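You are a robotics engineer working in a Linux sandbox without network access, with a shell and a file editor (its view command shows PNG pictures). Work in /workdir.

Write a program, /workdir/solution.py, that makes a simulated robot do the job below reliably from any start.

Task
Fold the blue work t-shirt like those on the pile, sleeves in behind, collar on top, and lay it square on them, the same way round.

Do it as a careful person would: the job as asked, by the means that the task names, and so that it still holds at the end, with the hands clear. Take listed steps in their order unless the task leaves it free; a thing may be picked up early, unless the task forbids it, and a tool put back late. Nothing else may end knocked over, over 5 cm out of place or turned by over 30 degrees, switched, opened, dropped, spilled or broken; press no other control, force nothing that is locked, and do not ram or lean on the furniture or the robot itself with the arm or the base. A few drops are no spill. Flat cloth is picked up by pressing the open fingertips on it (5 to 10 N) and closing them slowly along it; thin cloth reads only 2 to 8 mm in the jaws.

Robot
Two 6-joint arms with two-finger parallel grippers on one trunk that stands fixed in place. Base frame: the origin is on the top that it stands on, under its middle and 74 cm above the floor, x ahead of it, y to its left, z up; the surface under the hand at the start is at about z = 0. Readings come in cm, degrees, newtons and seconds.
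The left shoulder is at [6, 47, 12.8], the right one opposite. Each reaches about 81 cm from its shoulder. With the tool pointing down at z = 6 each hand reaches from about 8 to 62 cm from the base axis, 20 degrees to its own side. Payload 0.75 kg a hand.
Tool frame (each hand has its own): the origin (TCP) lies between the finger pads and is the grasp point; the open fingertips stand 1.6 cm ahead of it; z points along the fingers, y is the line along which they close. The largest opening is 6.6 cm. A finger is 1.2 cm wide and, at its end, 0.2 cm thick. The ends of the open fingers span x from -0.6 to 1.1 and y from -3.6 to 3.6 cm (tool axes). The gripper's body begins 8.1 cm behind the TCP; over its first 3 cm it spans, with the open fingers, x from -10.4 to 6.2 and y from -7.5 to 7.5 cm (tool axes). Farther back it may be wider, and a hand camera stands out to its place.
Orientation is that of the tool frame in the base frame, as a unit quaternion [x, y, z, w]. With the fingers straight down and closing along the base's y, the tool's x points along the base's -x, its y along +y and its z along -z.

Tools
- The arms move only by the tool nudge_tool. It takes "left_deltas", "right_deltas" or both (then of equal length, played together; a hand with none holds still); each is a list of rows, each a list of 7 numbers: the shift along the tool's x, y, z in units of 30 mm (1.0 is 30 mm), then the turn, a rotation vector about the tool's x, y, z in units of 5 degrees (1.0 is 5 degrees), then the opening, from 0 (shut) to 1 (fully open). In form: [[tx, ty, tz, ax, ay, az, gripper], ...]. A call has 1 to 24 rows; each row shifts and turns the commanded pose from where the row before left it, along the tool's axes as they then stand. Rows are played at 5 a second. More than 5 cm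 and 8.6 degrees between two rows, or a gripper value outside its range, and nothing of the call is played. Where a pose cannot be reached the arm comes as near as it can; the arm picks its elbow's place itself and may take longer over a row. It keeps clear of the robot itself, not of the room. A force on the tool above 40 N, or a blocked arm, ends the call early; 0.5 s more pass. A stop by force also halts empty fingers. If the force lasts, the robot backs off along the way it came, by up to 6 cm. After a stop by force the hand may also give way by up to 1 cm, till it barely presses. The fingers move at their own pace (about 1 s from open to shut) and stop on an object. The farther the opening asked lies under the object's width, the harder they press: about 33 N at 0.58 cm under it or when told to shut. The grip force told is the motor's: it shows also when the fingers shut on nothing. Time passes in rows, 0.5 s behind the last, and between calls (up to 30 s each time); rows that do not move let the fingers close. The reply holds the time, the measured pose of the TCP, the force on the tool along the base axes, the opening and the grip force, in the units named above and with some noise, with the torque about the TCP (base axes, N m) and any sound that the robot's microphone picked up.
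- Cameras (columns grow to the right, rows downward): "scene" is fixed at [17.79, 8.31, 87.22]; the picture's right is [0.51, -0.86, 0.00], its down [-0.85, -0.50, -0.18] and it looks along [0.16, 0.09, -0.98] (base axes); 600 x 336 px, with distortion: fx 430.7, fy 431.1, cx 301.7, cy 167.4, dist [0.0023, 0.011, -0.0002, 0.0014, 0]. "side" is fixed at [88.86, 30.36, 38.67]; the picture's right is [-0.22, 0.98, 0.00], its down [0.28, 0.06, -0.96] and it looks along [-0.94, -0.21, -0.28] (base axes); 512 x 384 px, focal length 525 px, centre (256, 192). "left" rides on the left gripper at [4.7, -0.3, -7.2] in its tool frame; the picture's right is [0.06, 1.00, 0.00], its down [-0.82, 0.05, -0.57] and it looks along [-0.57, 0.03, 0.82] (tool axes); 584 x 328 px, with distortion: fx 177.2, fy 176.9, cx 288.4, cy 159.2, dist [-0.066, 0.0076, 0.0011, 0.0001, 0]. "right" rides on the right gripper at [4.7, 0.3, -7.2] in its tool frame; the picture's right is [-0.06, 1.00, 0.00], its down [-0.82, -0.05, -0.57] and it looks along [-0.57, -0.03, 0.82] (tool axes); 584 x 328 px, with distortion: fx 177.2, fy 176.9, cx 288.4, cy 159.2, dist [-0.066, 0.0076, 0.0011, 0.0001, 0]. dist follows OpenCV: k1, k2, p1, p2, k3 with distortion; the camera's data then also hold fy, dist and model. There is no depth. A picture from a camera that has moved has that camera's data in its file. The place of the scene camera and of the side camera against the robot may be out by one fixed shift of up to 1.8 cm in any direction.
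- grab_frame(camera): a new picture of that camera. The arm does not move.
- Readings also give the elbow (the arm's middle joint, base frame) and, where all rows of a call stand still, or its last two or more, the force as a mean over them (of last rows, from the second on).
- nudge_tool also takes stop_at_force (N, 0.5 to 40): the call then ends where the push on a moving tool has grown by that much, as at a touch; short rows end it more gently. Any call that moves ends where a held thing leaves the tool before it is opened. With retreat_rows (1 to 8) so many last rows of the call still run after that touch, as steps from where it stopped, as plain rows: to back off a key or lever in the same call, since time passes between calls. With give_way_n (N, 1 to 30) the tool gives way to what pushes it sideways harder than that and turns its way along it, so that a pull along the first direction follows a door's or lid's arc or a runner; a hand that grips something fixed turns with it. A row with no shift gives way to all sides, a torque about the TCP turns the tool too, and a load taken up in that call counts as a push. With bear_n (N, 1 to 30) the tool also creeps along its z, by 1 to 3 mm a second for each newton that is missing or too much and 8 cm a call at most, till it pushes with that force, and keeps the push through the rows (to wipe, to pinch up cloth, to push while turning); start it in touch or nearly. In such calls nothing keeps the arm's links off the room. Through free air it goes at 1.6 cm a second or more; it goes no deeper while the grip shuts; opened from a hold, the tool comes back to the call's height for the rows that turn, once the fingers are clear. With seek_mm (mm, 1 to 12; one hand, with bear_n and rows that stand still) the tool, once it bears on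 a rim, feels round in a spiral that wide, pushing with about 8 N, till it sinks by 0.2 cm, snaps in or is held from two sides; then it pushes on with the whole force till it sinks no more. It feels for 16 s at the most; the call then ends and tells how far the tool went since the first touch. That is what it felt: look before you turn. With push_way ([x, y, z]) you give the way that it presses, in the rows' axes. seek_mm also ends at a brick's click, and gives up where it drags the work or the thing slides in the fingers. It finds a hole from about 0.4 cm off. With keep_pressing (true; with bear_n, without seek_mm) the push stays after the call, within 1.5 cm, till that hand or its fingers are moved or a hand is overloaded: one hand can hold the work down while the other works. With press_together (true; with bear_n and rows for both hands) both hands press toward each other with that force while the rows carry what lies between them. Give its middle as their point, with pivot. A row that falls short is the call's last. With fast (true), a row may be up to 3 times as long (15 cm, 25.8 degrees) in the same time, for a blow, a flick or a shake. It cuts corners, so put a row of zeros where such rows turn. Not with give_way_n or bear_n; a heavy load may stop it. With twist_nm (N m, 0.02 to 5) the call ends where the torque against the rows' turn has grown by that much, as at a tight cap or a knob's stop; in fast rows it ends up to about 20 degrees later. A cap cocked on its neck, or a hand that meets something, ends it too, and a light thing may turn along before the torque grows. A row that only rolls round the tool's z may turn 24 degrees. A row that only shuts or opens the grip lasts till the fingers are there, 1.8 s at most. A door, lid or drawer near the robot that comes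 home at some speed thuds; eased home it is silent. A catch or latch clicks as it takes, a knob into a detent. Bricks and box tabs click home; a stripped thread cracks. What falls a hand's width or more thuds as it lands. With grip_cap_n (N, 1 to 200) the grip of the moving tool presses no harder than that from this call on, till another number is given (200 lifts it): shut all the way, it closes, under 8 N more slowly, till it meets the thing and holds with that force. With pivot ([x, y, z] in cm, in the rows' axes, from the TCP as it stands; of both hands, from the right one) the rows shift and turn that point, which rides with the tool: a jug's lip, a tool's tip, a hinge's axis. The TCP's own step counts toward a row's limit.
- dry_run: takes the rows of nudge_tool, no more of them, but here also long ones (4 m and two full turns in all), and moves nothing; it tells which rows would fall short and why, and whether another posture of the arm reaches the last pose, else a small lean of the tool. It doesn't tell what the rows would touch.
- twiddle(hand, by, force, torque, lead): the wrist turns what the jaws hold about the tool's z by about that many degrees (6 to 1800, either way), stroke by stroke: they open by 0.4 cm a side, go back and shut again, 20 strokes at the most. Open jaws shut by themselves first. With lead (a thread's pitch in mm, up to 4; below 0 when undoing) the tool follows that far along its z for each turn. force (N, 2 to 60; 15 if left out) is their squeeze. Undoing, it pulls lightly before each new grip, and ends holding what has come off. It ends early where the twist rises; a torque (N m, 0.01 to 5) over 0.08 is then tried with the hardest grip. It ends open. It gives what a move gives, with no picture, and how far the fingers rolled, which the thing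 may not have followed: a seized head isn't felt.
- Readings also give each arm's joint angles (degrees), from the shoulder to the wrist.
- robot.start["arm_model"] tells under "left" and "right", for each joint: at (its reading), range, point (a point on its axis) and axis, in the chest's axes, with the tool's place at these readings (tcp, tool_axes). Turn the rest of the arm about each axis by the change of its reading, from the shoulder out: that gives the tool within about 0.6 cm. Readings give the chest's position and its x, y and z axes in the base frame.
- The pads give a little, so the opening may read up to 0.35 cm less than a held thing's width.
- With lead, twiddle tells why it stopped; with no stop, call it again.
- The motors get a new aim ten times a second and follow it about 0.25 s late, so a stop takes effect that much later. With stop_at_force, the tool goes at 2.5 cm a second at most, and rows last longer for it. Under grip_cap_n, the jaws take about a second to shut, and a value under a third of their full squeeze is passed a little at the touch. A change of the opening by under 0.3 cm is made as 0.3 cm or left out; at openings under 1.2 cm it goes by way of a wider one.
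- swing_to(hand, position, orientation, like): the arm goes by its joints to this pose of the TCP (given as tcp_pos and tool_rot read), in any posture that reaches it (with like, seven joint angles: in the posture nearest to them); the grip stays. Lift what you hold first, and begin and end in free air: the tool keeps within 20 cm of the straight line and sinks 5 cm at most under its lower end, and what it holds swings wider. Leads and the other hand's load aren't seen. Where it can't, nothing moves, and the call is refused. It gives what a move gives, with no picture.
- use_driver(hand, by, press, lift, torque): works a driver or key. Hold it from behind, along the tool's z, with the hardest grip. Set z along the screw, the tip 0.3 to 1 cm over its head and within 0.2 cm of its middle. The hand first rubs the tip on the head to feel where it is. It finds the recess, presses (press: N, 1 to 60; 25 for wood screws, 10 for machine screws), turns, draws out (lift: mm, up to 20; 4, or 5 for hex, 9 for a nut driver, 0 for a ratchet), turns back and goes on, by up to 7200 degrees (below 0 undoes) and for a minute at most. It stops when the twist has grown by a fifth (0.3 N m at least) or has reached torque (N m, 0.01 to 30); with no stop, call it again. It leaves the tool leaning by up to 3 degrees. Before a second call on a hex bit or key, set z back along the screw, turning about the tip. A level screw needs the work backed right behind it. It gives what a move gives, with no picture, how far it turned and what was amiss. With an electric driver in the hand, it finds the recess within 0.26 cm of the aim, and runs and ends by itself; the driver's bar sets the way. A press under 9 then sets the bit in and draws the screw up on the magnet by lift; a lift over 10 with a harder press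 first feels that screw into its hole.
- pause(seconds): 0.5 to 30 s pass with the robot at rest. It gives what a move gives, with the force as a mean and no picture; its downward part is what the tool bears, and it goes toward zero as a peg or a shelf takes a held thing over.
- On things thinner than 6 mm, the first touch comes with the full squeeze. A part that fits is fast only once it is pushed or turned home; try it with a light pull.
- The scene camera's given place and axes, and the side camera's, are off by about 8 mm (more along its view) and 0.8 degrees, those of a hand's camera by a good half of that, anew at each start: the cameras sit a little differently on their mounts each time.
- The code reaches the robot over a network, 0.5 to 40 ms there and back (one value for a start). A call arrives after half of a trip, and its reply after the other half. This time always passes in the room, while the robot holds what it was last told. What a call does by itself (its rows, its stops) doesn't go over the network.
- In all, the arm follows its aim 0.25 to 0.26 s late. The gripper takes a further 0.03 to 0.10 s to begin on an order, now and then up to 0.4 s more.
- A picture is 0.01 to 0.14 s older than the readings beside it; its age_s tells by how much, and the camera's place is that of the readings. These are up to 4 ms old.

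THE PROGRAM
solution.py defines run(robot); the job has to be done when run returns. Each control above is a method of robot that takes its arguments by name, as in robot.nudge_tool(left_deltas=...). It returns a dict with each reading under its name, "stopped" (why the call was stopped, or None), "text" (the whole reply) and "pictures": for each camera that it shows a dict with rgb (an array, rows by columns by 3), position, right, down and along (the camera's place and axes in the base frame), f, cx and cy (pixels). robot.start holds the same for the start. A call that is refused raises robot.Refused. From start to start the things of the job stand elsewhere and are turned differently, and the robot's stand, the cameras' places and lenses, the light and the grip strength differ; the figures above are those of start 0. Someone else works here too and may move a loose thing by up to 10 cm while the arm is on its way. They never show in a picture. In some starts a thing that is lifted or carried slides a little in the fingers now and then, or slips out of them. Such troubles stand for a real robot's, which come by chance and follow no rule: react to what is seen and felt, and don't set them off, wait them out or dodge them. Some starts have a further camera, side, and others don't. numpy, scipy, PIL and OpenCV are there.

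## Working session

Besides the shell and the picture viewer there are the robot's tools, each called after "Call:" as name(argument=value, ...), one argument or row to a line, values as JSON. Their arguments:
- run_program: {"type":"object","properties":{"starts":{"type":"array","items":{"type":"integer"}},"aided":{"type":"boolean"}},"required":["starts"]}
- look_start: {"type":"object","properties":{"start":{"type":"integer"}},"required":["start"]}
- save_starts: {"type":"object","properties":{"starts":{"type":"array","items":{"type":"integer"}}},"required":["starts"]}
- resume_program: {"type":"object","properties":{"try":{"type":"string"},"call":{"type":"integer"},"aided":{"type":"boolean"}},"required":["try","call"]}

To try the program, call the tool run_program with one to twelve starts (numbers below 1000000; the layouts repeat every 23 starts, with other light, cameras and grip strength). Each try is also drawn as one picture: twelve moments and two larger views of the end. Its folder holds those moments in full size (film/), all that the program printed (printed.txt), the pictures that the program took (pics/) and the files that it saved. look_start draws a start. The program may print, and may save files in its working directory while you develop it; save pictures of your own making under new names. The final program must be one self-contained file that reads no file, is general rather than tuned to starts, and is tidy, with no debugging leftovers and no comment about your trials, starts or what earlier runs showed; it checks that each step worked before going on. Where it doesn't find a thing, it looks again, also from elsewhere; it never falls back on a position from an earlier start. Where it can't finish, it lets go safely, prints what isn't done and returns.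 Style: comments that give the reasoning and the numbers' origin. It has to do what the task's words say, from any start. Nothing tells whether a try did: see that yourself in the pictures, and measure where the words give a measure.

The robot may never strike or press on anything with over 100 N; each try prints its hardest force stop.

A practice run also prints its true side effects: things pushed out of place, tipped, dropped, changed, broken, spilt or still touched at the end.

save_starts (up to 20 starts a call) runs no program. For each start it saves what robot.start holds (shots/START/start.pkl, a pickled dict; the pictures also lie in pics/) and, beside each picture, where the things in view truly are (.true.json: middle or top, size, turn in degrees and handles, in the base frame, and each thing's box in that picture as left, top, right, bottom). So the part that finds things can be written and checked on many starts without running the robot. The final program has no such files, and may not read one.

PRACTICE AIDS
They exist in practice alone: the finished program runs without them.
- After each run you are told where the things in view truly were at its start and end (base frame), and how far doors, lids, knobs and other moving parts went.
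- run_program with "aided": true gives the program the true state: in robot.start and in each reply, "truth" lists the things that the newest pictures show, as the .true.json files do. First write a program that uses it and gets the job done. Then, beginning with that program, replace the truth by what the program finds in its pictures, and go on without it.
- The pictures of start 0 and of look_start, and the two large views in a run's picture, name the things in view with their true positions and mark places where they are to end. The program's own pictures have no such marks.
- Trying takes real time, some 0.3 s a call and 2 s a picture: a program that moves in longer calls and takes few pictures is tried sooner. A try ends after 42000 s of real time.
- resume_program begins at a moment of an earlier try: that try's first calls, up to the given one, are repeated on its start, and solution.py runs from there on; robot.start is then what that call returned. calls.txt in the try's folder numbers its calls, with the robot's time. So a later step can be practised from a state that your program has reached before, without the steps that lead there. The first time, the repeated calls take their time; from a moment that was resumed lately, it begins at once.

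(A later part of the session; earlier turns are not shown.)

```bash
cd /workdir; wc -l src/*.py; ls keep | tail -30; cat src/job.py
```

```text
  175 src/arms.py
   44 src/dbg.py
  649 src/job.py
   82 src/shove.py
  169 src/sight.py
  146 src/vision.py
   21 src/xp.py
 1286 total
023_start29
023_start36
023_start37
023_start39
023_start40
023_start41
024_start46
024_start47
024_start48
024_start49
024_start50
024_start51
024_start52
024_start55
024_start56
024_start58
024_start60
024_start62
025_start69
025_start70
025_start71
025_start72
025_start73
025_start76
025_start78
025_start81
025_start82
025_start86
025_start87
025_start91
from shove import *
import copy

LOOKOUT = {h: [30, 50 * SIGN[h], 40, -90 * SIGN[h], 1, 0, 0] for h in BOTH}
INK_U, INK_V = -.5, 18.4
PACKET_LENGTH = 35.8
FOUR_LAYERS = .53
PATIENCE = 900
SHOULDER_HOLD = 17.2, 7.1
FOLD_U = -14.2
DIAGONAL = 66.
LEAN = 14
TOE = 8, 8
TOE = 8, (8, 36)[ST // 2 % 2]  # DBG
PATIENCE = 300  # DBG
U, V = SHIRT.u, SHIRT.v

def inward(plan, tip):
    near = GRID[plan.cloth & (np.linalg.norm(GRID - tip, axis=-1) < 4)]
    if not len(near):
        raise Stopped('no cloth where it should lie')
    return unit(near.mean(0) - tip)

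def bluntness(plan, scale=3):
    return np.where(plan.cloth, cv2.GaussianBlur(plan.cloth.astype(np.float32), (0, 0), scale * PX), np.inf)

def tips(plan):
    """Tips of the cloth's outline, the sharpest first."""
    around, found = bluntness(plan), []
    around = np.where(around < .45, around - .7 * bluntness(plan, 10).clip(0, 1), np.inf)
    while len(found) < 6 and around.min() < np.inf:
        found.append(GRID[np.unravel_index(around.argmin(), around.shape)])
        around[np.linalg.norm(GRID - found[-1], axis=-1) < 8] = np.inf
    return found

def hem_corners(plan):
    part = np.hypot(U - HALF_BODY, V - LENGTH) < 22
    points = SHIRT.points[part] - [HALF_BODY, -LENGTH]
    pose, share = plan.fit(points, SHIRT.normals[part], plan.search(points, SHIRT.normals[part], range(0, 360, 10)))
    log('  # corner', rr(pose), round(share, 2))  # DBG
    return [pose[:2]] if share > .9 else []

def at_tip(plan, tip, inset):
    into = inward(plan, tip)
    return (*(tip + inset * into), angle(into) + 90)

def edge_at(plan, pose, side, v):
    """u of the cloth's edge on one side."""
    return local(pose, plan.rim(spot(pose, 0, v), pose[2] + 90 - 90 * side))[0]

def find_print(plan, pose, least=7):
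    """Middle and direction of the white line of print near where it belongs, or None."""
    u, v = np.moveaxis(local(pose, GRID) * [1, -1], -1, 0)
    chest = plan.cloth & (plan.distance < -1.5) & (np.abs(u) < 15) & (np.abs(v - INK_V - 1) < 10)
    white = plan.ink(chest)[0] if chest.any() else []
    log('  # ink', len(white) / PX**2, round(least, 1))  # DBG
    if len(white) < least * PX**2:
        return None
    white = local(pose, white)
    slope = np.polyfit(*white.T, 1)[0]
    return np.r_[placed(pose, np.percentile(white, [4, 96], axis=0).mean(0)), pose[2] + np.degrees(np.arctan(slope))]

def side_holds(plan, pose, side):
    """Where to take an open shirt by the shoulder and the hem's corner of one side; None if that cannot be done."""
    cloth = GRID[plan.cloth]
    shoulders = [(*spot(pose, side * (SHOULDER_HOLD[0] - inset), SHOULDER_HOLD[1]), pose[2] - 20 * side) for inset in (0, 1.5, 3)]
    shoulders = [p for p in shoulders if sample(plan.distance, [p])[0] < -1.2 and can_pinch(P, p)]
    tip = cloth[(local(pose, cloth) @ [.7 * side, -1]).argmax()]
    corners = [p for p in (at_tip(plan, tip, inset) for inset in (2.6, 4, 5.5)) if sample(plan.distance, [p])[0] < -1.2 and can_pinch(N, p)]
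    return {P: shoulders[0], N: corners[0]} if shoulders and corners else None

def find_open(plan):
    """Pose of the hem of a shirt that lies open with its collar toward +y, and how well it fits."""
    part = (U > -12) & (U < 30)
    pose = plan.search(SHIRT.points[part], SHIRT.normals[part], range(-30, 31, 5), (np.zeros(2), np.array([31, 32]), 25))
    pose, whole = plan.fit_part(part, pose)
    hem, hem_share = plan.fit_part((U > -10) & (V > 40), pose)
    top, top_share = plan.fit_near(SHIRT, pose, 14, 4, 15)
    return hem, hem_share, top, top_share

def cross_fold(plan, hem, ink):
    """Two points of the line of the cross fold, one on each of the lines of the side folds."""
    points = []
    for u in (-HALF_FOLDED, HALF_FOLDED):
        upper, lower = spot(ink, u, -4), spot(hem, u, LENGTH - 9)
        down = angle(lower - upper)
        top, foot = plan.rim(upper, down + 180), plan.rim(lower, down)
        from_top = np.median([31.6, np.linalg.norm(foot - top) - 31.9, np.linalg.norm(upper - top) + 20.4])
        log('  # cross', u, rr([np.linalg.norm(foot - top), np.linalg.norm(upper - top), from_top]))  # DBG
        points.append(top + from_top * heading(down))
    return np.array(points)

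class Job:
    def __init__(s, robot):
        s.robot, s.arms = robot, Arms(robot)
        s.table = s.pile = s.scene = None
        s.misses, s.on_pile = 0, False

    def mirror(s, views=()):
        s.arms.swap()
        for v in (s.scene, *views):
            v.mirror()
        s.table = s.table[[0, 1, 3, 2]]
        s.pile, s.home = mirrored(s.pile), mirrored(s.home)

    def face_pile(s, views=()):
        if s.home[1] < 0:
            s.mirror(views)

    def shoot(s, hands, lean=0):
        a, poses = s.arms, {h: LOOKOUT[h][:6] + [lean * SIGN[h]] for h in hands}
        if any(np.abs(a.pose[h] - poses[h]).max() > 1 for h in hands):
            a.go(*[{h: [None, None, 18]} for h in hands if a.pose[h][2] < 9], poses, step=13)
        cameras = ['scene'] * (not lean) + [a.name[h] for h in hands]
        replies = [s.robot.grab_frame(camera=c) for c in cameras]
        remember(s, replies)  # DBG
        return [View(r['pictures'][c], a.side) for r, c in zip(replies, cameras)]

    def views(s, hands=BOTH):
        views = s.shoot(hands)
        views[0].pos, views[0].axes = s.scene.pos, s.scene.axes
        if hands:
            register(views[1:], np.array([HAND_SPREAD] * len(hands)), s.table)
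        return views

    def look(s, hands=BOTH, z=.4, hanging=False):
        return Plan(s.views(hands), s.table, z, s.pile, hanging)

    def survey(s):
        s.arms.go({h: [None, None, max(28, s.arms.pose[h][2])] for h in BOTH})
        outward = s.shoot(BOTH, 22)
        views = s.shoot(BOTH) + outward
        s.table = register(views, np.array([SCENE_SPREAD] + [HAND_SPREAD] * 4))
        s.scene = copy.copy(views[0])
        s.pile = find_pile(views, s.table)
        if s.pile is None:
            raise Stopped('the pile is not to be seen')
        s.home = s.pile.copy()
        log('  # table', rr(s.table), 'pile', rr(s.pile), 1.0, [v.marks for v in views])  # DBG
        return views

    def far_edge(s):
        return np.nan_to_num(s.table[0], nan=70)

    def refind_pile(s, views):
        top = PILE_TOP + 2 * s.on_pile
        seen = find_pile(views, s.table, s.pile, top)
        if seen is None:
            outward = s.shoot(BOTH, 22)
            register(outward, np.array([HAND_SPREAD] * 2), s.table)
            seen = find_pile(views + outward, s.table, s.pile, top)
        if seen is None:
            raise Stopped('the pile is not to be seen')
        log('  # pile', rr(seen), 'wanted', rr(s.pile), 1)  # DBG
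        s.pile = seen

    def push_pile(s, shove, hand, lean):
        """One shove; tells whether it ran to its end."""
        a, start, done = s.arms, s.pile, False
        _, touch, facing = shoved(start, shove, .5)
        off = wrap(facing - azimuth(hand, touch))
        off -= 180 * np.sign(off) * (abs(off) + abs(facing - shoved(start, shove)[2]) > 135)
        twist = azimuth(hand, touch) + off - facing
        def at(share, clear, z=2.3 - lean / 70, **how):
            _, touch, facing = shoved(start, shove, share)
            p = touch - clear * heading(facing)
            off_table = (SIDES @ p > np.nan_to_num(s.table, nan=99) - 1.5).any()
            return {hand: [*p, z + .9 * off_table, facing + twist, 1, *lean * heading(facing)], **how}
        path = 20 * np.linalg.norm(shoved(start, shove, .05)[1] - shoved(start, shove, 0)[1])
        marks = [m for m in (1, 2.4) if m < path - .5] + list(np.linspace(min(4.2, path), path, 1 + int(path / 2.2)))
        try:
            a.go(at(0, 4, 21, ease=56), at(0, 4, 11, ease=57), at(0, 4, 4.2, step=3), ease=58.8)
            s.pile = shoved(start, shove, .3)[0]
            a.go(at(0, 3), at(0, 1, rows=2), *[at(m / path, 1) for m in marks], {'rows': 1}, ease=58.8)
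            s.pile, done = shoved(start, shove)[0], True
        except Stopped as why:
            log('STOPPED push', why)  # DBG
        back, z = a.pose[hand][:2] - 3 * heading(a.pose[hand][3] - twist), max(4, a.pose[hand][2])
        a.go({hand: [*back, z], 'ease': 58.8}, {hand: [*back, max(22, z)], 'step': 7}, {hand: LOOKOUT[hand]})
        return done

    def slide_pile(s, goal, slack, views):
        goal, slack, route, barred = np.array(goal, float), np.array(slack, float), None, []
        s.refind_pile(views)
        for count in range(12):
            if misfit(s.pile, goal, slack) < 1 + .1 * np.clip(count - 3, 0, 4):
                break
            if route is None:
                from_cloth = Plan(views, s.table, pile=s.pile, hanging=True).distance
                route = Route(goal, slack, s.table, np.maximum(from_cloth, 99 * s.on_pile), LEAN * s.on_pile)
            move = route.next_shove(s.pile, barred)
            if move is None:
                break
            log('  # shove', rr(s.pile), rr(move[0]), move[1], 'goal', rr(goal))  # DBG
            barred = [] if s.push_pile(*move, route.lean) else barred + [move[0][0]]
            views = s.views()
            s.refind_pile(views)
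        if misfit(s.pile, goal, slack) > 1.8:
            raise Stopped('the pile does not slide into place')
        return views

    def make_room(s, views):
        s.face_pile(views)
        if s.pile[1] < 49:
            y = min(54, np.nan_to_num(s.table[2], nan=99) - 17.2)
            views = s.slide_pile([39, y, 90 * np.sign(wrap(s.home[2]))], [4.5, 2.5, 10], views)
        return views

    def middle(s, margin=0.):
        return np.sign(s.pile[1]) * min(np.clip(abs(s.pile[1]) - 51, -3, 0), -margin)

    def pair(s, x, y, z, span):
        return {h: [np.broadcast_to(x, 2)[i], y + SIGN[h] * span / 2, z, None, 0, 0, 0] for i, h in enumerate(BOTH)}

    def stretch(s, x, y, z, span, step, most):
        a = s.arms
        way = s.pair(x, y, z, span)
        a.go({h: [None, None, max(15, a.pose[h][2]), None, 0] for h in BOTH}, {h: way[h][:3] + [OUT, 0, 0, 0] for h in BOTH}, step=7)
        while True:
            a.check(BOTH)
            reached = np.linalg.norm(a.at(P) - a.at(N))
            if span - reached > 2 or span >= most:
                log('  # span', round(reached, 1))  # DBG
                return reached
            span += step
            a.go(s.pair(x, y, z, span))

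    def lift(s, hand, place):
        """Pinches one spot, lifts it, and mirrors so that N holds it."""
        a = s.arms
        a.pinch({hand: (*place, 20 * np.cos(np.radians(place[2] - 90 - azimuth(hand, place))))}, gap=.55, above=14)
        s.misses = 0
        if hand == P:
            s.mirror()
        if a.pose[P][4] == 0:
            a.release([P])
        a.go({N: [None, None, 25, None, 0]}, step=6)

    def take_corner(s, views):
        s.face_pile(views)
        plan = Plan(views, s.table, pile=s.pile, hanging=True)
        spots = [at_tip(plan, tip, 2.6) for tip in hem_corners(plan) + tips(plan)]
        note('heap', plan, dots=[p[:2] for p in spots[:2]])  # DBG
        choices = [(min(BOTH, key=lambda h: max(radius(h, p[:2]), 62) + SIGN[h] + 99 * (not can_pinch(h, p))), p) for p in spots if p[0] < s.far_edge() - 2]
        choices = [choice for choice in choices if can_pinch(*choice)]
        if not choices:
            raise Stopped('no corner of the shirt is in reach')
        s.misses += 1
        s.lift(*choices[(s.misses - 1) % len(choices)])

    def free_tip(s):
        """A place for P on the part of the trailed shirt that lies nearest to the robot, or None."""
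        plan = s.look([P], hanging=True)
        spots = [(p[0] + .5 * abs(p[1] - s.middle(6)) + 2 * rank, p) for rank, p in enumerate(at_tip(plan, tip, 2.6) for tip in tips(plan)) if can_pinch(P, p)]
        note('sleeve', plan, dots=[min(spots)[1][:2]] if spots else [])  # DBG
        return min(spots)[1] if spots else None

    def take_tail(s):
        a = s.arms
        a.go({N: [None, None, max(25, a.pose[N][2]), None, 0, 0, 0]}, {N: [28, -24, 77, OUT], P: LOOKOUT[P]}, step=8)
        for top, start in (75, -9), (61, 2), (47, 10):
            a.go({N: [27, start, top, OUT], 'step': 4}, {'rows': 3}, {N: [34, start - 31, top - 26, OUT]}, step=4.9)
            a.check([N])
            plan = s.look([P], hanging=True)
            cloth = GRID[plan.cloth]
            if len(cloth):
                place = at_tip(plan, cloth[(cloth @ [-.2, 1]).argmax()], 3.)
                note('tail', plan, dots=[place[:2]])  # DBG
                if can_pinch(P, place) and place[1] > start - 20:
                    a.pinch({P: place}, gap=.6)
                    return s.stretch(36, s.middle(5), 52, top - 21, 4.5, 76)
        raise Stopped('the tail is not to be seen')

    def sees_print(s, views, pose):
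        """Whether any of the print shows on a trailed shirt, which may reach past the table's edge."""
        return find_print(Plan(views, s.table + [9, 0, 0, 0], pile=s.pile), pose, .6) is not None

    def find_shoulder(s):
        """With the diagonal trailed over the table; mirrors so that N has the hem's corner."""
        views, part, found = s.views([]), (U < 9) & (V < 40), []
        corner = np.array([2 - HALF_BODY, 2 - LENGTH])
        for _ in range(2):
            plan, held = Plan(views, s.table, pile=s.pile), s.arms.at(N)[:2]
            pose = plan.search(SHIRT.points[part], SHIRT.normals[part], range(30, 66, 5), (corner, held, 7))
            pose = plan.fit_part((U < 8) & (U > -30) & (V < 14), pose)[0]
            collar, shoulder = (plan.traces(pose, part) for part in ((np.abs(U) < 9) & (V < 5), (U < -9) & (U > -30) & (V < 14)))
            place = (*spot(pose, -SHOULDER_HOLD[0], SHOULDER_HOLD[1]), pose[2] + 20)
            likely = 36 < pose[2] < 60 and np.linalg.norm(placed(pose, corner) - held) < 16.5 and can_pinch(P, place)
            score = likely * (collar > .68) * (shoulder > .68) * (collar + shoulder)
            found.append((score, place, score > 0 and s.sees_print(views, pose)))
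            note('lobe' + str(len(found)), plan, [placed(pose, SHIRT.corners)], [place[:2]], pose=pose, share=score, back=not found[-1][2], collar=collar, shoulder=shoulder, d=np.linalg.norm(placed(pose, corner) - held))  # DBG
            s.mirror(views)
        score, place, chest_up = max(found, key=lambda f: f[0])
        if score > found[0][0]:
            s.mirror()
        return place if score else None, chest_up

    def trail(s, span):
        a, y, far = s.arms, s.middle(6), min(s.far_edge() + 7, 67)
< truncated lines 339-408 >
...d_time(s):
        if s.arms.last['time'] > PATIENCE:
            raise Stopped('the shirt has not come to lie flat in time')

    def find_flat(s, views):
        """Plan and fit of the shirt, mirrored so that, if it lies open, its collar is toward +y."""
        found = []
        for _ in range(2):
            plan = Plan(views, s.table, pile=s.pile)
            hem, hem_share, top, top_share = find_open(plan)
            found.append((plan, hem if hem_share > .75 else None, top if top_share > .8 else None, hem_share + top_share))
            if plan.area > 1500:  # DBG
                ink = find_print(plan, hem); note('laid' + 'b' * (len(found) - 1), plan, [placed(top, SHIRT.points[V < 30]), placed(hem, SHIRT.points[V > 35])], hem=hem, top=top, shares=[hem_share, top_share], ink=[] if ink is None else local(hem, ink[:2]), near=[edge_at(plan, hem, -1, v) for v in (37, 55)])  # DBG
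            if plan.area < 1800:
                return plan, None, None
            if found[-1][3] > max(1.75, found[0][3] - .01) or found[-1][3] > found[0][3]:
                return found[-1][:3]
            s.mirror(views)
        return found[0][:3]

    def spread(s, views):
        retaken = 0
        while True:
            plan, hem, top = s.find_flat(views)
            pose = top if hem is None else hem
            ink = None if pose is None else find_print(plan, pose)
            if hem is not None and ink is not None:
                wide = max(edge_at(plan, hem, -1, v) for v in (37, 55)) < -18.5
                if wide and np.linalg.norm(ink[:2] - spot(hem, 0, INK_V - 1)) < 5:
                    return plan, cross_fold(plan, hem, ink)
            s.mind_time()
            holds = top is not None and retaken < 2 and not s.misses and side_holds(plan, top, -1 if ink is None else 1)
            if holds:
                note('side', plan, dots=[p[:2] for p in holds.values()])  # DBG
                s.misses, retaken = 1, retaken + 1
                span = s.hang_by_side(holds)
                s.misses = 0
                span = span and s.change_sides(span, surely=True)
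            else:
                span, retaken = None, 0
                s.take_corner(views)
            if span:
                s.lay(span)
            else:
                s.lay_from_corner()
            views = s.views()

    def rod(s):
        """Poses for both hands that carry what they hold as on a rod; and the rod's present middle and direction."""
        a = s.arms
        between, twist = a.pose[P][:2] - a.pose[N][:2], {h: a.pose[h][3] for h in BOTH}
        length, held = np.linalg.norm(between), 90 + wrap(angle(between) - 90)
        def line(middle, z, turn, stretch, toe=0., lean=0.):
            return {h: [*(middle + SIGN[h] * (length + stretch) / 2 * heading(turn)), z, twist[h] + turn - held, 0,
                        *(lean * heading(turn - 90) - SIGN[h] * np.broadcast_to(toe, 2)[i] * heading(turn))] for i, h in enumerate(BOTH)}
        return line, a.pose[N][:2] + between / 2, held

    def double(s, plan, crease):
        a, across = s.arms, angle(crease[1] - crease[0])
        near, far = (plan.rim(crease.mean(0), way) - np.arange(1.7, 12, .3)[:, None] * heading(way) for way in (across + 180, across))
        near = next((p for p in near if p[0] > 9.5 and can_pinch(P, p)), None)
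        far = next((p for p in far if p[0] < s.far_edge() - 2 and can_pinch(N, p)), None)
        if near is None or far is None:
            raise Stopped('the side seams are out of reach')
        note('tuck', plan, dots=[near, far])  # DBG
        a.pinch({P: (*near, across + 90), N: (*far, across + 90, 0, 180 * (s.home[1] < 0))})
        s.face_pile()
        line, middle, held = s.rod()
        start, end = np.array([[43., 3.], [27., -35.]])
        turn = angle(start - end) + 90
        swing = [line(middle + (start - middle) * k, 43, held + (turn - held) * k, 2) for k in np.linspace(0, 1, 3 + int(abs(turn - held) / 12))]
        a.go(line(middle, 10, held, 1), *swing, {'rows': 4}, step=4.9, ease=58.5)
        a.check(BOTH)
        snap(s, 'hang', ('scene', 'side'))  # DBG
        way = (0, 40, 2), (9, 26, 2), (24, 13, 2), (33, 5.5, 1.5), (36.5, 3.2, 1), (41.5, 3, .5)
        a.go(*[line(start + d * unit(end - start), z, turn, stretch) for d, z, stretch in way], {'rows': 1}, step=4, ease=58.5)
        a.release(BOTH)
        return np.r_[start + 3.5 * unit(end - start), turn - 180]

    def see_doubled(s, views, guess):
        """Pose of the doubled shirt's neck, its length, and the two places to take it by."""
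        plan = Plan(views, s.table, .7, s.pile)
        ends = [plan.rim(spot(guess, u, 22), guess[2] - 90) for u in (-12, 12)]
        pose = np.r_[guess[:2], angle(ends[1] - ends[0])]
        ink = find_print(plan, pose)
        if ink is None:
            note('doubled', plan)  # DBG
            raise Stopped('the chest is not on top')
        pose[:2] = ink[:2] - turned([INK_U * s.arms.side, -INK_V], pose[2])
        top, share = plan.fit_part((np.abs(U) < 16) & (V < 7), pose)
        length = -local(pose, np.mean(ends, 0))[1]
        foot = spot(pose, np.clip(edge_at(plan, pose, 1, length - 3) - HALF_BODY, -2.5, 2.5), length)
        neck = top[:2] if share > .7 else pose[:2]
        raw = pose  # DBG
        pose = np.r_[neck, angle(neck - foot) - 90]
        length = np.linalg.norm(neck - foot)
        end = plan.rim(spot(pose, FOLD_U, 22), pose[2] - 90) + 2.2 * heading(pose[2] + 90)
        holds = {P: spot(pose, FOLD_U, np.clip(2 * length - 61, 7, 14)), N: end}
        sides = np.array([[edge_at(plan, pose, side, v) for v in (10, 20, length - 4)] for side in (-1, 1)])  # DBG
        note('doubled', plan, [placed(pose, SHIRT.points[V < 30])], list(holds.values()), pose=pose, raw=raw, top=top, share=share, length=length, ink=[*local(pose, ink[:2]), ink[2] - pose[2]], left=sides[0], right=sides[1])  # DBG
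        if abs(length - PACKET_LENGTH) > 4:
            raise Stopped('the cross fold is out of place')
        return pose, length, holds

    def fetch_pile(s, views, pose):
        reach = max(spot(pose, u, v)[1] for u, v in ((-20, 6), (-7, 0), (7, 0)))
        return s.slide_pile([37, max(25.5, reach + 23), 0], [2.5, 3.5, 10], views)

    def neck_of_print(s, views, z):
        """Pose of the neck of the top shirt on the pile, as its print tells it; None if that is not in view."""
        ink = find_print(Plan(views, s.table, z), np.r_[spot(s.pile, 0, -FOLDED_LENGTH / 2), s.pile[2]])
        return None if ink is None else np.r_[spot(ink, -INK_U * s.arms.side, -INK_V), ink[2]]

    def fold_sides(s, views, pose, length, holds):
        a, neck = s.arms, np.r_[spot(s.pile, 0, -FOLDED_LENGTH / 2), s.pile[2]]
        printed = s.neck_of_print(views, PILE_TOP)
        if printed is not None and misfit(printed, neck, [4, 3, 10]) < 1:
            neck += .8 * (printed - neck)
        s.neck = neck
        goal = np.r_[spot(neck, 0, (FOLDED_LENGTH - length) / 2 - .6), neck[2]]
        note('ready', Plan(views, s.table, PILE_TOP), [placed(s.pile, PILE.points)], list(holds.values()), pose=pose, pile=s.pile, neck=neck, printed=[] if printed is None else printed)  # DBG
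        a.pinch({P: (*holds[P], pose[2], 12), N: (*holds[N], pose[2], TOE[1] - 8)}, gap=.95, z=.1, least=.26)
        for lower in (2.5, 5):
            if a.opening(P) < FOUR_LAYERS:
                a.release([P], up=3)
                a.pinch({P: (*(holds[P] + lower * heading(pose[2] - 90)), pose[2], 12)}, gap=.95, z=-.1, above=4, least=.26)
        log('  # hold', a.opening(P), a.opening(N), rr(local(pose, a.pose[P][:2])), rr(local(pose, a.pose[N][:2])))  # DBG
        s.lay_on_pile(pose, goal)

    def far_fold(s):
        """How far the far fold lies beyond its place at P's end and at N's; zeros if the scene camera does not see it."""
        plan = Plan(s.views([]), s.table + [12, 0, 0, 0], PILE_TOP + 2.2)
        u, v = (local(s.neck, GRID[plan.cloth]) * [1, -1]).T
        if not sample(plan.known, [spot(s.neck, 17, 10), spot(s.neck, 19, 30)]).any():
            return np.zeros(2)
        reach = np.array([u[(v > a) & (v < b) & (u < 24)].max(initial=13) for a, b in ((6, 13), (25, 34))])
        note('far', plan, [placed(s.neck, PILE.points - [0, FOLDED_LENGTH / 2])], reach=reach, neck=s.neck)  # DBG
        return reach - [14., 14.4]

    def lay_on_pile(s, pose, goal):
        a = s.arms
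        line, middle, held = s.rod()
        turn, v = held + wrap(goal[2] - pose[2]), -local(pose, middle)[1]
        aside, apart = np.array([.8, -3.5]), np.linalg.norm(a.pose[P][:2] - a.pose[N][:2])
        square = True
        def over(w, z, share, lean=0.):
            skew = turn + share * np.degrees((aside[1] - aside[0]) / apart)
            way = line(spot(goal, 0, v) + (w + share * aside.mean()) * heading(turn - 90), PILE_TOP + z, skew, 1.3, TOE, lean)
            if not square: return way  # DBG
            return {h: a.squared(h, np.array(way[h]), skew, 58.5) for h in BOTH}
        lifted = [line(middle + out * heading(held - 90), z, held, 1.3, TOE) for out, z in ((0, 10), (9, 40), (10, 56))]
        s.on_pile = True
        for count in range(5):
            square = count > 1 or (count + ST) % 2 == 0; log('  # lay', count, square, TOE, rr(aside))  # DBG
            a.go(*lifted, over(-7.3, 51, 1), {'rows': 4}, step=4.5, ease=58.5)
            a.check(BOTH)
            snap(s, 'above', ('side',))  # DBG
            a.go(over(2.8, 42, 1), over(13, 33, 1), {'rows': 1}, step=3.5, ease=58.5)
            snap(s, 'reverse', ('side',))  # DBG
            try:
                a.go(over(3, 23, .5, 10), over(-3.3, 11.5, 0, 25), over(-9.2, 5, 0, 32), over(-13.2, 2.8, 0, 32), {'rows': 1}, step=3.5, ease=58.5)
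            except Stopped as why:
                log('STOPPED down', why)  # DBG
                if max(a.pose[h][2] for h in BOTH) > PILE_TOP + 6:
                    raise
            snap(s, 'down', ('side',))  # DBG
            beyond = s.far_fold()
            if count == 0: lifted = over(-11, 8, 0, 28), over(-4, 26, .5, 5), over(-7.3, 53, 1); continue  # DBG
            if np.abs(beyond).max() < .75 + .15 * count:
                break
            aside = np.clip(aside - 1.6 * beyond, -10, 4)
            lifted = over(-11, 8, 0, 28), over(-4, 26, .5, 5), over(-7.3, 53, 1)
        a.release(BOTH)

    def flaw(s, views):
        """What is wrong with the shirt as it lies on the pile, or None."""
        hull, neck = Plan(views, s.table, PILE_TOP + 1.5, hanging=True), s.neck_of_print(views, PILE_TOP + 2.5)
        parts, centre = ndimage.label(hull.cloth)[0], np.r_[spot(s.neck, 0, FOLDED_LENGTH / 2), s.neck[2]]
        outline = local(centre, GRID[hull.cloth & (parts == sample(parts, [centre[:2]])[0])])
        beyond = np.percentile(outline @ SIDES.T, 99.8, axis=0) - [14.3, 14.3, 18.6, 18.6] if len(outline) else np.full(4, 99)
        if neck is not None:
            off = np.r_[local(centre, spot(neck, 0, FOLDED_LENGTH / 2)), neck[2] - centre[2]]
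        note('done', hull, [placed(centre, PILE.points)], pile=s.pile, off=[] if neck is None else off, beyond=beyond)  # DBG
        snap(s, 'end', ('side',))  # DBG
        if neck is None:
            return 'the chest is not on top'
        if misfit(off, 0, [2.5, 3, 9]) > 1:
            return 'the shirt is not square with the one below'
        if beyond.max() > 1.8:
            return 'the shirt sticks out over the pile'

    def recover(s):
        """Leaves the shirt in N alone if the table is clear for it, else on the table."""
        a = s.arms
        held = [h for h in BOTH if a.holds(h)]
        if any(a.pose[h][0] > s.far_edge() - 10 for h in held):
            a.go({h: [min(a.pose[h][0], s.far_edge() - 14), None, max(15, a.pose[h][2])] for h in held}, step=6)
        if held == [P]:
            s.mirror()
        for h in (P,) if held else BOTH:
            if a.pose[h][4] < 1:
                a.release([h], up=4)
            a.go({h: [max(15, a.pose[h][0]), None, max(22, a.pose[h][2])]}, {h: LOOKOUT[h]})
        if s.on_pile and not held:
            s.take_off_pile()
        if a.holds(N) and abs(s.pile[1]) < 44:
            s.put_down()
        s.on_pile = False

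    def put_down(s):
        a, y = s.arms, -20 * np.sign(s.pile[1])
        a.go({N: [None, None, max(25, a.pose[N][2]), None, 0, 0, 0]}, {N: [28, -10, 72, OUT]}, {N: [32, y, 55, OUT]}, {N: [30, y, 12, OUT]}, step=6)
        a.release([N])

    def take_off_pile(s):
        views = s.views()
        if Plan(views, s.table, pile=s.pile, hanging=True).area > 300:
            return s.take_corner(views)
        s.face_pile()
        s.arms.pinch({P: (*spot(s.pile, 0, 5), s.pile[2])}, z=PILE_TOP + .4, gap=.7)
        s.mirror()

    def fold(s, views):
        """From any state of the table to the shirt on the pile; tells what is wrong with it there."""
        guess = s.double(*s.spread(s.make_room(views)))
        views = s.views()
        first = s.see_doubled(views, guess)
        views = s.fetch_pile(views, first[0])
        again = s.see_doubled(views, first[0])
        s.fold_sides(views, *(again if np.linalg.norm(again[2][N] - first[2][N]) > 2.5 else first))
        return s.flaw(s.views())

    def begin_again(s):
        s.recover()
        if s.arms.holds(N):
            s.lay_from_corner()
        views = s.views()
        s.refind_pile(views)
        return views

    def let_go(s):
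        """Lays down over the table whatever a hand still holds."""
        a = s.arms
        if any(a.holds(h) for h in BOTH):
            s.recover()
        if a.holds(N):
            s.put_down()

def attempt(step, *arguments):
    """Runs a step; gives its result and, if it broke off, the reason."""
    try:
        return step(*arguments), None
    except (Stopped, ValueError) as why:
        log('STOPPED', why, '' if isinstance(why, Stopped) else __import__('traceback').format_exc())  # DBG
        return None, str(why)

def insist(step, *arguments):
    for _ in range(3):
        result, trouble = attempt(step, *arguments)
        if not trouble:
            break
    return result, trouble

def run(robot):
    job = Job(robot)
    views, trouble = insist(job.survey)
    if trouble:
        return print('Not begun:', trouble)
    for again in range(25):
        flaw, trouble = attempt(lambda: job.fold(job.begin_again() if again else views))
        if flaw: log('STOPPED flaw', flaw)  # DBG
        if not (flaw or trouble) or job.arms.last['time'] > PATIENCE - 60 * bool(flaw):
            break
    if job.arms.last['time'] > PATIENCE: return  # DBG
    insist(job.let_go)
    if flaw or trouble:
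        print('The shirt is not folded neatly on the pile:', flaw or trouble)
    trouble = insist(lambda: job.slide_pile(job.home, [2.3, 2.3, 14], job.views()))[1]
    if trouble:
        print('The pile is not back in its place:', trouble)
    snap(job, 'final', ('scene', 'side', 'left', 'right'))  # DBG
```

```bash
cd /workdir; sed -n 268,345p src/job.py; cat src/arms.py
```

```text
                note('tail', plan, dots=[place[:2]])  # DBG
                if can_pinch(P, place) and place[1] > start - 20:
                    a.pinch({P: place}, gap=.6)
                    return s.stretch(36, s.middle(5), 52, top - 21, 4.5, 76)
        raise Stopped('the tail is not to be seen')

    def sees_print(s, views, pose):
        """Whether any of the print shows on a trailed shirt, which may reach past the table's edge."""
        return find_print(Plan(views, s.table + [9, 0, 0, 0], pile=s.pile), pose, .6) is not None

    def find_shoulder(s):
        """With the diagonal trailed over the table; mirrors so that N has the hem's corner."""
        views, part, found = s.views([]), (U < 9) & (V < 40), []
        corner = np.array([2 - HALF_BODY, 2 - LENGTH])
        for _ in range(2):
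            plan, held = Plan(views, s.table, pile=s.pile), s.arms.at(N)[:2]
            pose = plan.search(SHIRT.points[part], SHIRT.normals[part], range(30, 66, 5), (corner, held, 7))
            pose = plan.fit_part((U < 8) & (U > -30) & (V < 14), pose)[0]
            collar, shoulder = (plan.traces(pose, part) for part in ((np.abs(U) < 9) & (V < 5), (U < -9) & (U > -30) & (V < 14)))
            place = (*spot(pose, -SHOULDER_HOLD[0], SHOULDER_HOLD[1]), pose[2] + 20)
            likely = 36 < pose[2] < 60 and np.linalg.norm(placed(pose, corner) - held) < 16.5 and can_pinch(P, place)
            score = likely * (collar > .68) * (shoulder > .68) * (collar + shoulder)
            found.append((score, place, score > 0 and s.sees_print(views, pose)))
            note('lobe' + str(len(found)), plan, [placed(pose, SHIRT.corners)], [place[:2]], pose=pose, share=score, back=not found[-1][2], collar=collar, shoulder=shoulder, d=np.linalg.norm(placed(pose, corner) - held))  # DBG
            s.mirror(views)
        score, place, chest_up = max(found, key=lambda f: f[0])
        if score > found[0][0]:
            s.mirror()
        return place if score else None, chest_up

    def trail(s, span):
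        a, y, far = s.arms, s.middle(6), min(s.far_edge() + 7, 67)
        a.go(s.pair(22, y, 50, span), {'rows': 2}, *[s.pair(x, y, z, span) for x, z in ((40, 30), (56, 12), (far, 6))], step=4.9)
        a.check(BOTH)
        found = s.find_shoulder()
        a.go(*[s.pair(far - back, s.middle(6), z, span - slack) for back, z, slack in ((8, 13, 2), (18, 14, 4), (19, 5, 20))], step=6)
        a.release([P])
        return found

    def hang_by_side(s, holds):
        """Lifts the shirt by one side and gives the span to hold it at. If that is not a side's length, P lets go."""
        s.arms.pinch(holds, gap=.9 if len(holds) == 1 else .75)
        span = s.stretch(46, s.middle(), 54, 50, 4, 66)
        if 49 < span < 64.7:
            return span - 1
        s.arms.release([P], up=4)

    def change_sides(s, span, surely):
        """Trails the hanging shirt out and takes it by its other side, unless that would put its back on top."""
        a, y, part = s.arms, s.middle(2), U < -8
        a.go(s.pair(22, y, 55, span), {'rows': 2}, *[s.pair(x, y, z, span) for x, z in ((44, 32), (62, 14), (70, 7))], step=4.9)
        a.check(BOTH)
        views = s.views([])
        plan = Plan(views, s.table, pile=s.pile)
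        pose = plan.search(SHIRT.points[part], SHIRT.normals[part], range(-20, 21, 5), (np.multiply(SHOULDER_HOLD, [1, -1]), a.at(P)[:2], 12))
        pose, share = plan.fit_part(part, pose)
        pose, top_share = plan.fit_near(SHIRT, pose, -18, 5, 14)
        holds = side_holds(plan, pose, -1) if max(share, top_share) > .65 else None
        note('other', plan, [placed(pose, SHIRT.corners)], [p[:2] for p in (holds or {}).values()], pose=pose, share=share, top=top_share, surely=surely)  # DBG
        if holds and not (surely or s.sees_print(views, pose)):
            return span
        back = min(s.far_edge() - 5, 64)
        a.go(s.pair((70 + back) / 2, y, 11, span - 1), s.pair(back, y, 9, span - 2), s.pair(back, y, 3.5, span - 4), step=6)
        a.release(BOTH if holds else [P])
        return holds and s.hang_by_side(holds)

    def lay(s, span):
        a, y, ends = s.arms, s.middle(), np.array([13.5, 10.5])
        a.go(s.pair(66, y, 52, span), {'rows': 2}, step=5)
        a.check(BOTH)
        last = min(span - 1.5, 61)
        ways = ((39, 33, 0), (19, 11, .5), (5, 3, 1), (0, 2.2, 1))
        aside = np.clip(y, last / 2 - 31.1, 32.3 - last / 2) - y
        a.go(*[s.pair(ends + x, y + share * aside, z, span + share * (last - span)) for x, z, share in ways], step=4.9)
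        a.release(BOTH)

    def lay_from_corner(s):
        a, by_sleeve, stale = s.arms, False, False
from sight import *
import time  # DBG
from dbg import *  # DBG

P, N = 'P', 'N'
BOTH = (P, N)
SIGN = {P: 1, N: -1}
SHOULDER = {h: np.array([6., 47. * SIGN[h], 12.8]) for h in BOTH}
UPPER, FORE, HAND = 30.58, 30.0, 19.97
DOWN = Rot.from_quat([0, 1, 0, 0])
OUT = 'outward'
MIRROR = np.array([1, -1, 1, -1, 1, 1, -1])
TILTS = np.arange(-30., 135., .5)

class Stopped(Exception):
    """A step has not gone as planned."""

def azimuth(hand, p):
    return angle(np.asarray(p[:2]) - SHOULDER[hand][:2])

def radius(hand, p):
    return np.linalg.norm(np.asarray(p)[..., :2] - SHOULDER[hand][:2], axis=-1)

def leant(lean):
    """The turn that swings fingers from straight down toward lean (degrees along x and y)."""
    return Rot.from_rotvec(np.asarray(lean, float) @ [[0, -1, 0], [1, 0, 0]], degrees=True)

def posture(hand, q, ease):
    """The orientation of pose q, tilted outward as far as the reach needs; None if nothing reaches."""
    out = heading(azimuth(hand, q))
    turns = leant(TILTS[:, None] * out) * (leant(q[5:]) * Rot.from_euler('z', q[3], degrees=True) * DOWN)
    fingers = turns.apply([0, 0, 1])
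    wrist = q[:3] - HAND * fingers - SHOULDER[hand]
    r, d = np.linalg.norm(wrist[:, :2], axis=1), np.linalg.norm(wrist, axis=1)
    c = np.clip(d, 5, UPPER + FORE - 1e-6)
    upper = np.arctan2(r, wrist[:, 2]) - np.arccos((UPPER**2 + c * c - FORE**2) / (2 * UPPER * c))
    fore = upper + np.pi - np.arccos((UPPER**2 + FORE**2 - c * c) / (2 * UPPER * FORE))
    ahead = (unit(wrist[:, :2]) * fingers[:, :2]).sum(1)
    aside = np.abs((unit(wrist[:, :2]) * fingers[:, 1::-1]) @ [1, -1])
    under = ahead * np.cos(fore) - fingers[:, 2] * np.sin(fore) + .5 * aside
    bend = np.degrees(np.arccos(np.clip(ahead * np.sin(fore) + fingers[:, 2] * np.cos(fore), -1, 1)))
    ok = (d < 59.6) & (under > .2) & (bend < 120) & (np.degrees(upper) < 79) & (wrist[:, :2] @ out > 5)
    if not ok.any():
        return None
    cost = np.abs(TILTS) + 3 * np.maximum(d - ease, 0)**2 + .05 * np.maximum(35 - bend, 0)**2
    return turns[int(np.argmin(np.where(ok, cost, np.inf)))]

def can_pinch(hand, p):
    return 16 < radius(hand, p[:2]) < 69.5 and np.linalg.norm(p[:2]) > 9.4 and p[0] > 5

def stance(hand, p, along, wish=0., about=0.):
    """Twist, pitch and lean that put both fingertips level on p and close them as nearly along `along` as the reach allows."""
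    a = azimuth(hand, p)
    shy = 40 * SIGN[hand] * (np.linalg.norm(p[:2]) < 16)
    for off in (shy + wrap(along - a - 90 - shy, 180)) * np.linspace(1, 0, 10):
        for pitch in np.arange(wish, 33 if off else 60):
            lean = pitch * heading(a + off)
            if np.linalg.norm(p - HAND * leant(lean).apply([0, 0, -1]) - SHOULDER[hand]) < 58.6:
                return a + off + about, pitch, lean
    raise Stopped('a spot is out of reach')

class Arms:
    """pose = x, y, z, twist, grip, lean along x, lean along y, in the mirrored frame"""
    def __init__(s, robot):
        s.robot, s.side, s.last = robot, 1, robot.start
        s.name = {P: 'left', N: 'right'}
        s.pose, s.rot = {}, {}
        for h in BOTH:
            s.sync(h)
    def swap(s):
        s.side = -s.side
        s.name, s.rot = ({P: d[N], N: d[P]} for d in (s.name, s.rot))
        s.pose = {P: s.pose[N] * MIRROR, N: s.pose[P] * MIRROR}
    def mirror(s, p):
        return np.array(p, float) * [1, s.side, 1]
    def mirror_turn(s, turn):
        return Rot.from_quat(turn.as_quat() * [s.side, 1, s.side, 1])
    def at(s, h):
        return s.mirror(s.last[s.name[h] + '_tcp_pos'])
    def opening(s, h):
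        return s.last[s.name[h] + '_opening']
    def holds(s, h):
        return s.pose[h][4] == 0 and s.opening(h) > .08
    def check(s, hands):
        if not all(s.holds(h) for h in hands):
            raise Stopped('the shirt has slipped out')
    def sync(s, h):
        s.rot[h] = Rot.from_quat(s.last[s.name[h] + '_tool_rot'])
        x, y, z, w = (s.mirror_turn(s.rot[h]) * DOWN.inv()).as_quat()
        a = azimuth(h, s.at(h))
        twist = a + wrap(2 * np.degrees(np.arctan2(z, w)) - a)
        s.pose[h] = np.r_[s.at(h), twist, min(1., s.opening(h) / 6.6) if s.opening(h) > 1.6 else 0., 0., 0.]
    def reachable(s, h, q, ease):
        q = q.copy()
        q[3] = np.clip(q[3], azimuth(h, q) - 160, azimuth(h, q) + 160)
        for _ in range(120):
            turn = posture(h, q, ease)
            if turn is not None:
                return q, s.mirror_turn(turn)
            d = q[:3] - SHOULDER[h]
            q[:3] += -.3 * unit(d) if np.linalg.norm(d) > 62 else .3 * unit(d * [1, 1, 0])
        raise Stopped('a pose is out of reach')
    def squared(s, h, q, along, ease):
        """Pose q, twisted so that the jaws close across this direction however far the reach tilts them."""
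        def cost(twist):
            jaws = s.mirror_turn(s.reachable(h, np.r_[q[:3], twist, q[4:]], ease)[1]).apply([0, 1, 0])
            return (jaws[:2] @ heading(along))**2 + ((twist - q[3]) / 200)**2
        return [*q[:3], min(q[3] + np.arange(-60, 61, 6), key=cost), *q[4:]]
    def go(s, *ways, step=9., ease=56.):
        hands = [h for h in BOTH if any(h in w for w in ways)]
        cur = {h: s.pose[h].copy() for h in hands}
        rows, poses, fast = {h: [] for h in hands}, [], False
        pos, rot = {h: s.pose[h][:3].copy() for h in hands}, {h: s.rot[h] for h in hands}
        for w in ways:
            goal = {h: cur[h].copy() for h in hands}
            for h in hands:
                for i, v in enumerate(w.get(h, ())):
                    if v is not None:
                        goal[h][i] = azimuth(h, goal[h]) if v is OUT else v
            n = w.get('rows') or int(np.ceil(max(1, *[np.linalg.norm(goal[h][:3] - cur[h][:3]) / w.get('step', step) for h in hands])))
            for k in range(1, n + 1):
                aim = {h: s.reachable(h, cur[h] + (goal[h] - cur[h]) * k / n, w.get('ease', ease)) for h in hands}
                if k == n: [log('   clipped', h, rr(goal[h][:3]), rr(aim[h][0][:3])) for h in hands if np.linalg.norm(aim[h][0][:3] - goal[h][:3]) > .5]  # DBG
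                turn = {h: (rot[h].inv() * aim[h][1]).as_rotvec() for h in hands}
                parts = int(np.ceil(max(1, *[max(np.degrees(np.linalg.norm(turn[h])) / 22, np.linalg.norm(aim[h][0][:3] - pos[h]) / 14) for h in hands])))
                shift = {h: (aim[h][0][:3] - pos[h]) / parts for h in hands}
                for _ in range(parts):
                    for h in hands:
                        rv = turn[h] / parts
                        rows[h].append([float(v) for v in (*rot[h].inv().apply(s.mirror(shift[h])) / 3, *np.degrees(rv) / 5, np.clip(aim[h][0][4], 0, 1))])
                        fast |= bool(np.linalg.norm(shift[h]) > 4.95 or np.degrees(np.linalg.norm(rv)) > 8.5)
                        pos[h], rot[h] = pos[h] + shift[h], rot[h] * Rot.from_rotvec(rv)
                    poses.append({h: (np.r_[pos[h], aim[h][0][3:]], rot[h]) for h in hands})
            cur = goal
        for i in range(0, len(poses), 24):
            try:
                s.last = s.robot.nudge_tool(**{s.name[h] + '_deltas': rows[h][i:i + 24] for h in hands}, fast=fast)
            except s.robot.Refused as refusal:
                raise Stopped(str(refusal))
            for h, (q, turn) in poses[min(i + 24, len(poses)) - 1].items():
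                s.pose[h], s.rot[h] = q, turn
            log_move(s, hands, len(poses))  # DBG
            if s.last['stopped'] or 'out of reach' in s.last['text']:
                for h in hands:
                    s.sync(h)
                raise Stopped(s.last['stopped'] or 'a row fell short')
    def pinch(s, spots, gap=.9, z=0., above=10., least=.08):
        """spots: hand -> (x, y, closing direction)"""
        for deeper in (0, .2, .35):
            def at(share, up=0.):
                way = {}
                for h, (x, y, *how) in spots.items():
                    twist, pitch, lean = stance(h, np.array([x, y, z + 1]), *how)
                    press = min(.8, radius(h, [x, y]) / 50) + deeper
                    way[h] = [x, y, z + up + heading(pitch) @ [1.8, .7] - press, twist, gap * share, *lean]
                return way
            def shut(*shares):
                return [{**at(share), 'rows': 1} for share in shares]
            try:
                s.go(at(1, 2.5 if deeper else above), at(1, 2.5), {**at(1), 'rows': 2}, *shut(*np.linspace(1, 0, 2 + round(5 * gap)), 0, 0), ease=58.8)
            except Stopped as why:
                if 'left the tool' not in str(why):
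                    raise
                s.go(*shut(0, 0, 0), ease=58.8)
            spots = {h: place for h, place in spots.items() if s.opening(h) <= (least if deeper < .3 else .08)}
            if not spots:
                return
            s.release(spots, up=2)
        raise Stopped('the pinch is empty')
    def release(s, hands, gap=.45, up=12):
        """Open, and draw back along the fingers."""
        fingers = {h: s.mirror(s.rot[h].apply([0, 0, 1])) for h in hands}
        def back(by, rise=0.):
            return {h: [*(s.pose[h][:3] - by * fingers[h] + [0, 0, rise]), None, gap] for h in hands}
        s.go({**back(.1), 'rows': 1}, {**back(.5), 'rows': 3}, back(min(up, 4)), *[back(4, up - 4)] * int(up > 4), step=4.5, ease=58.8)
```

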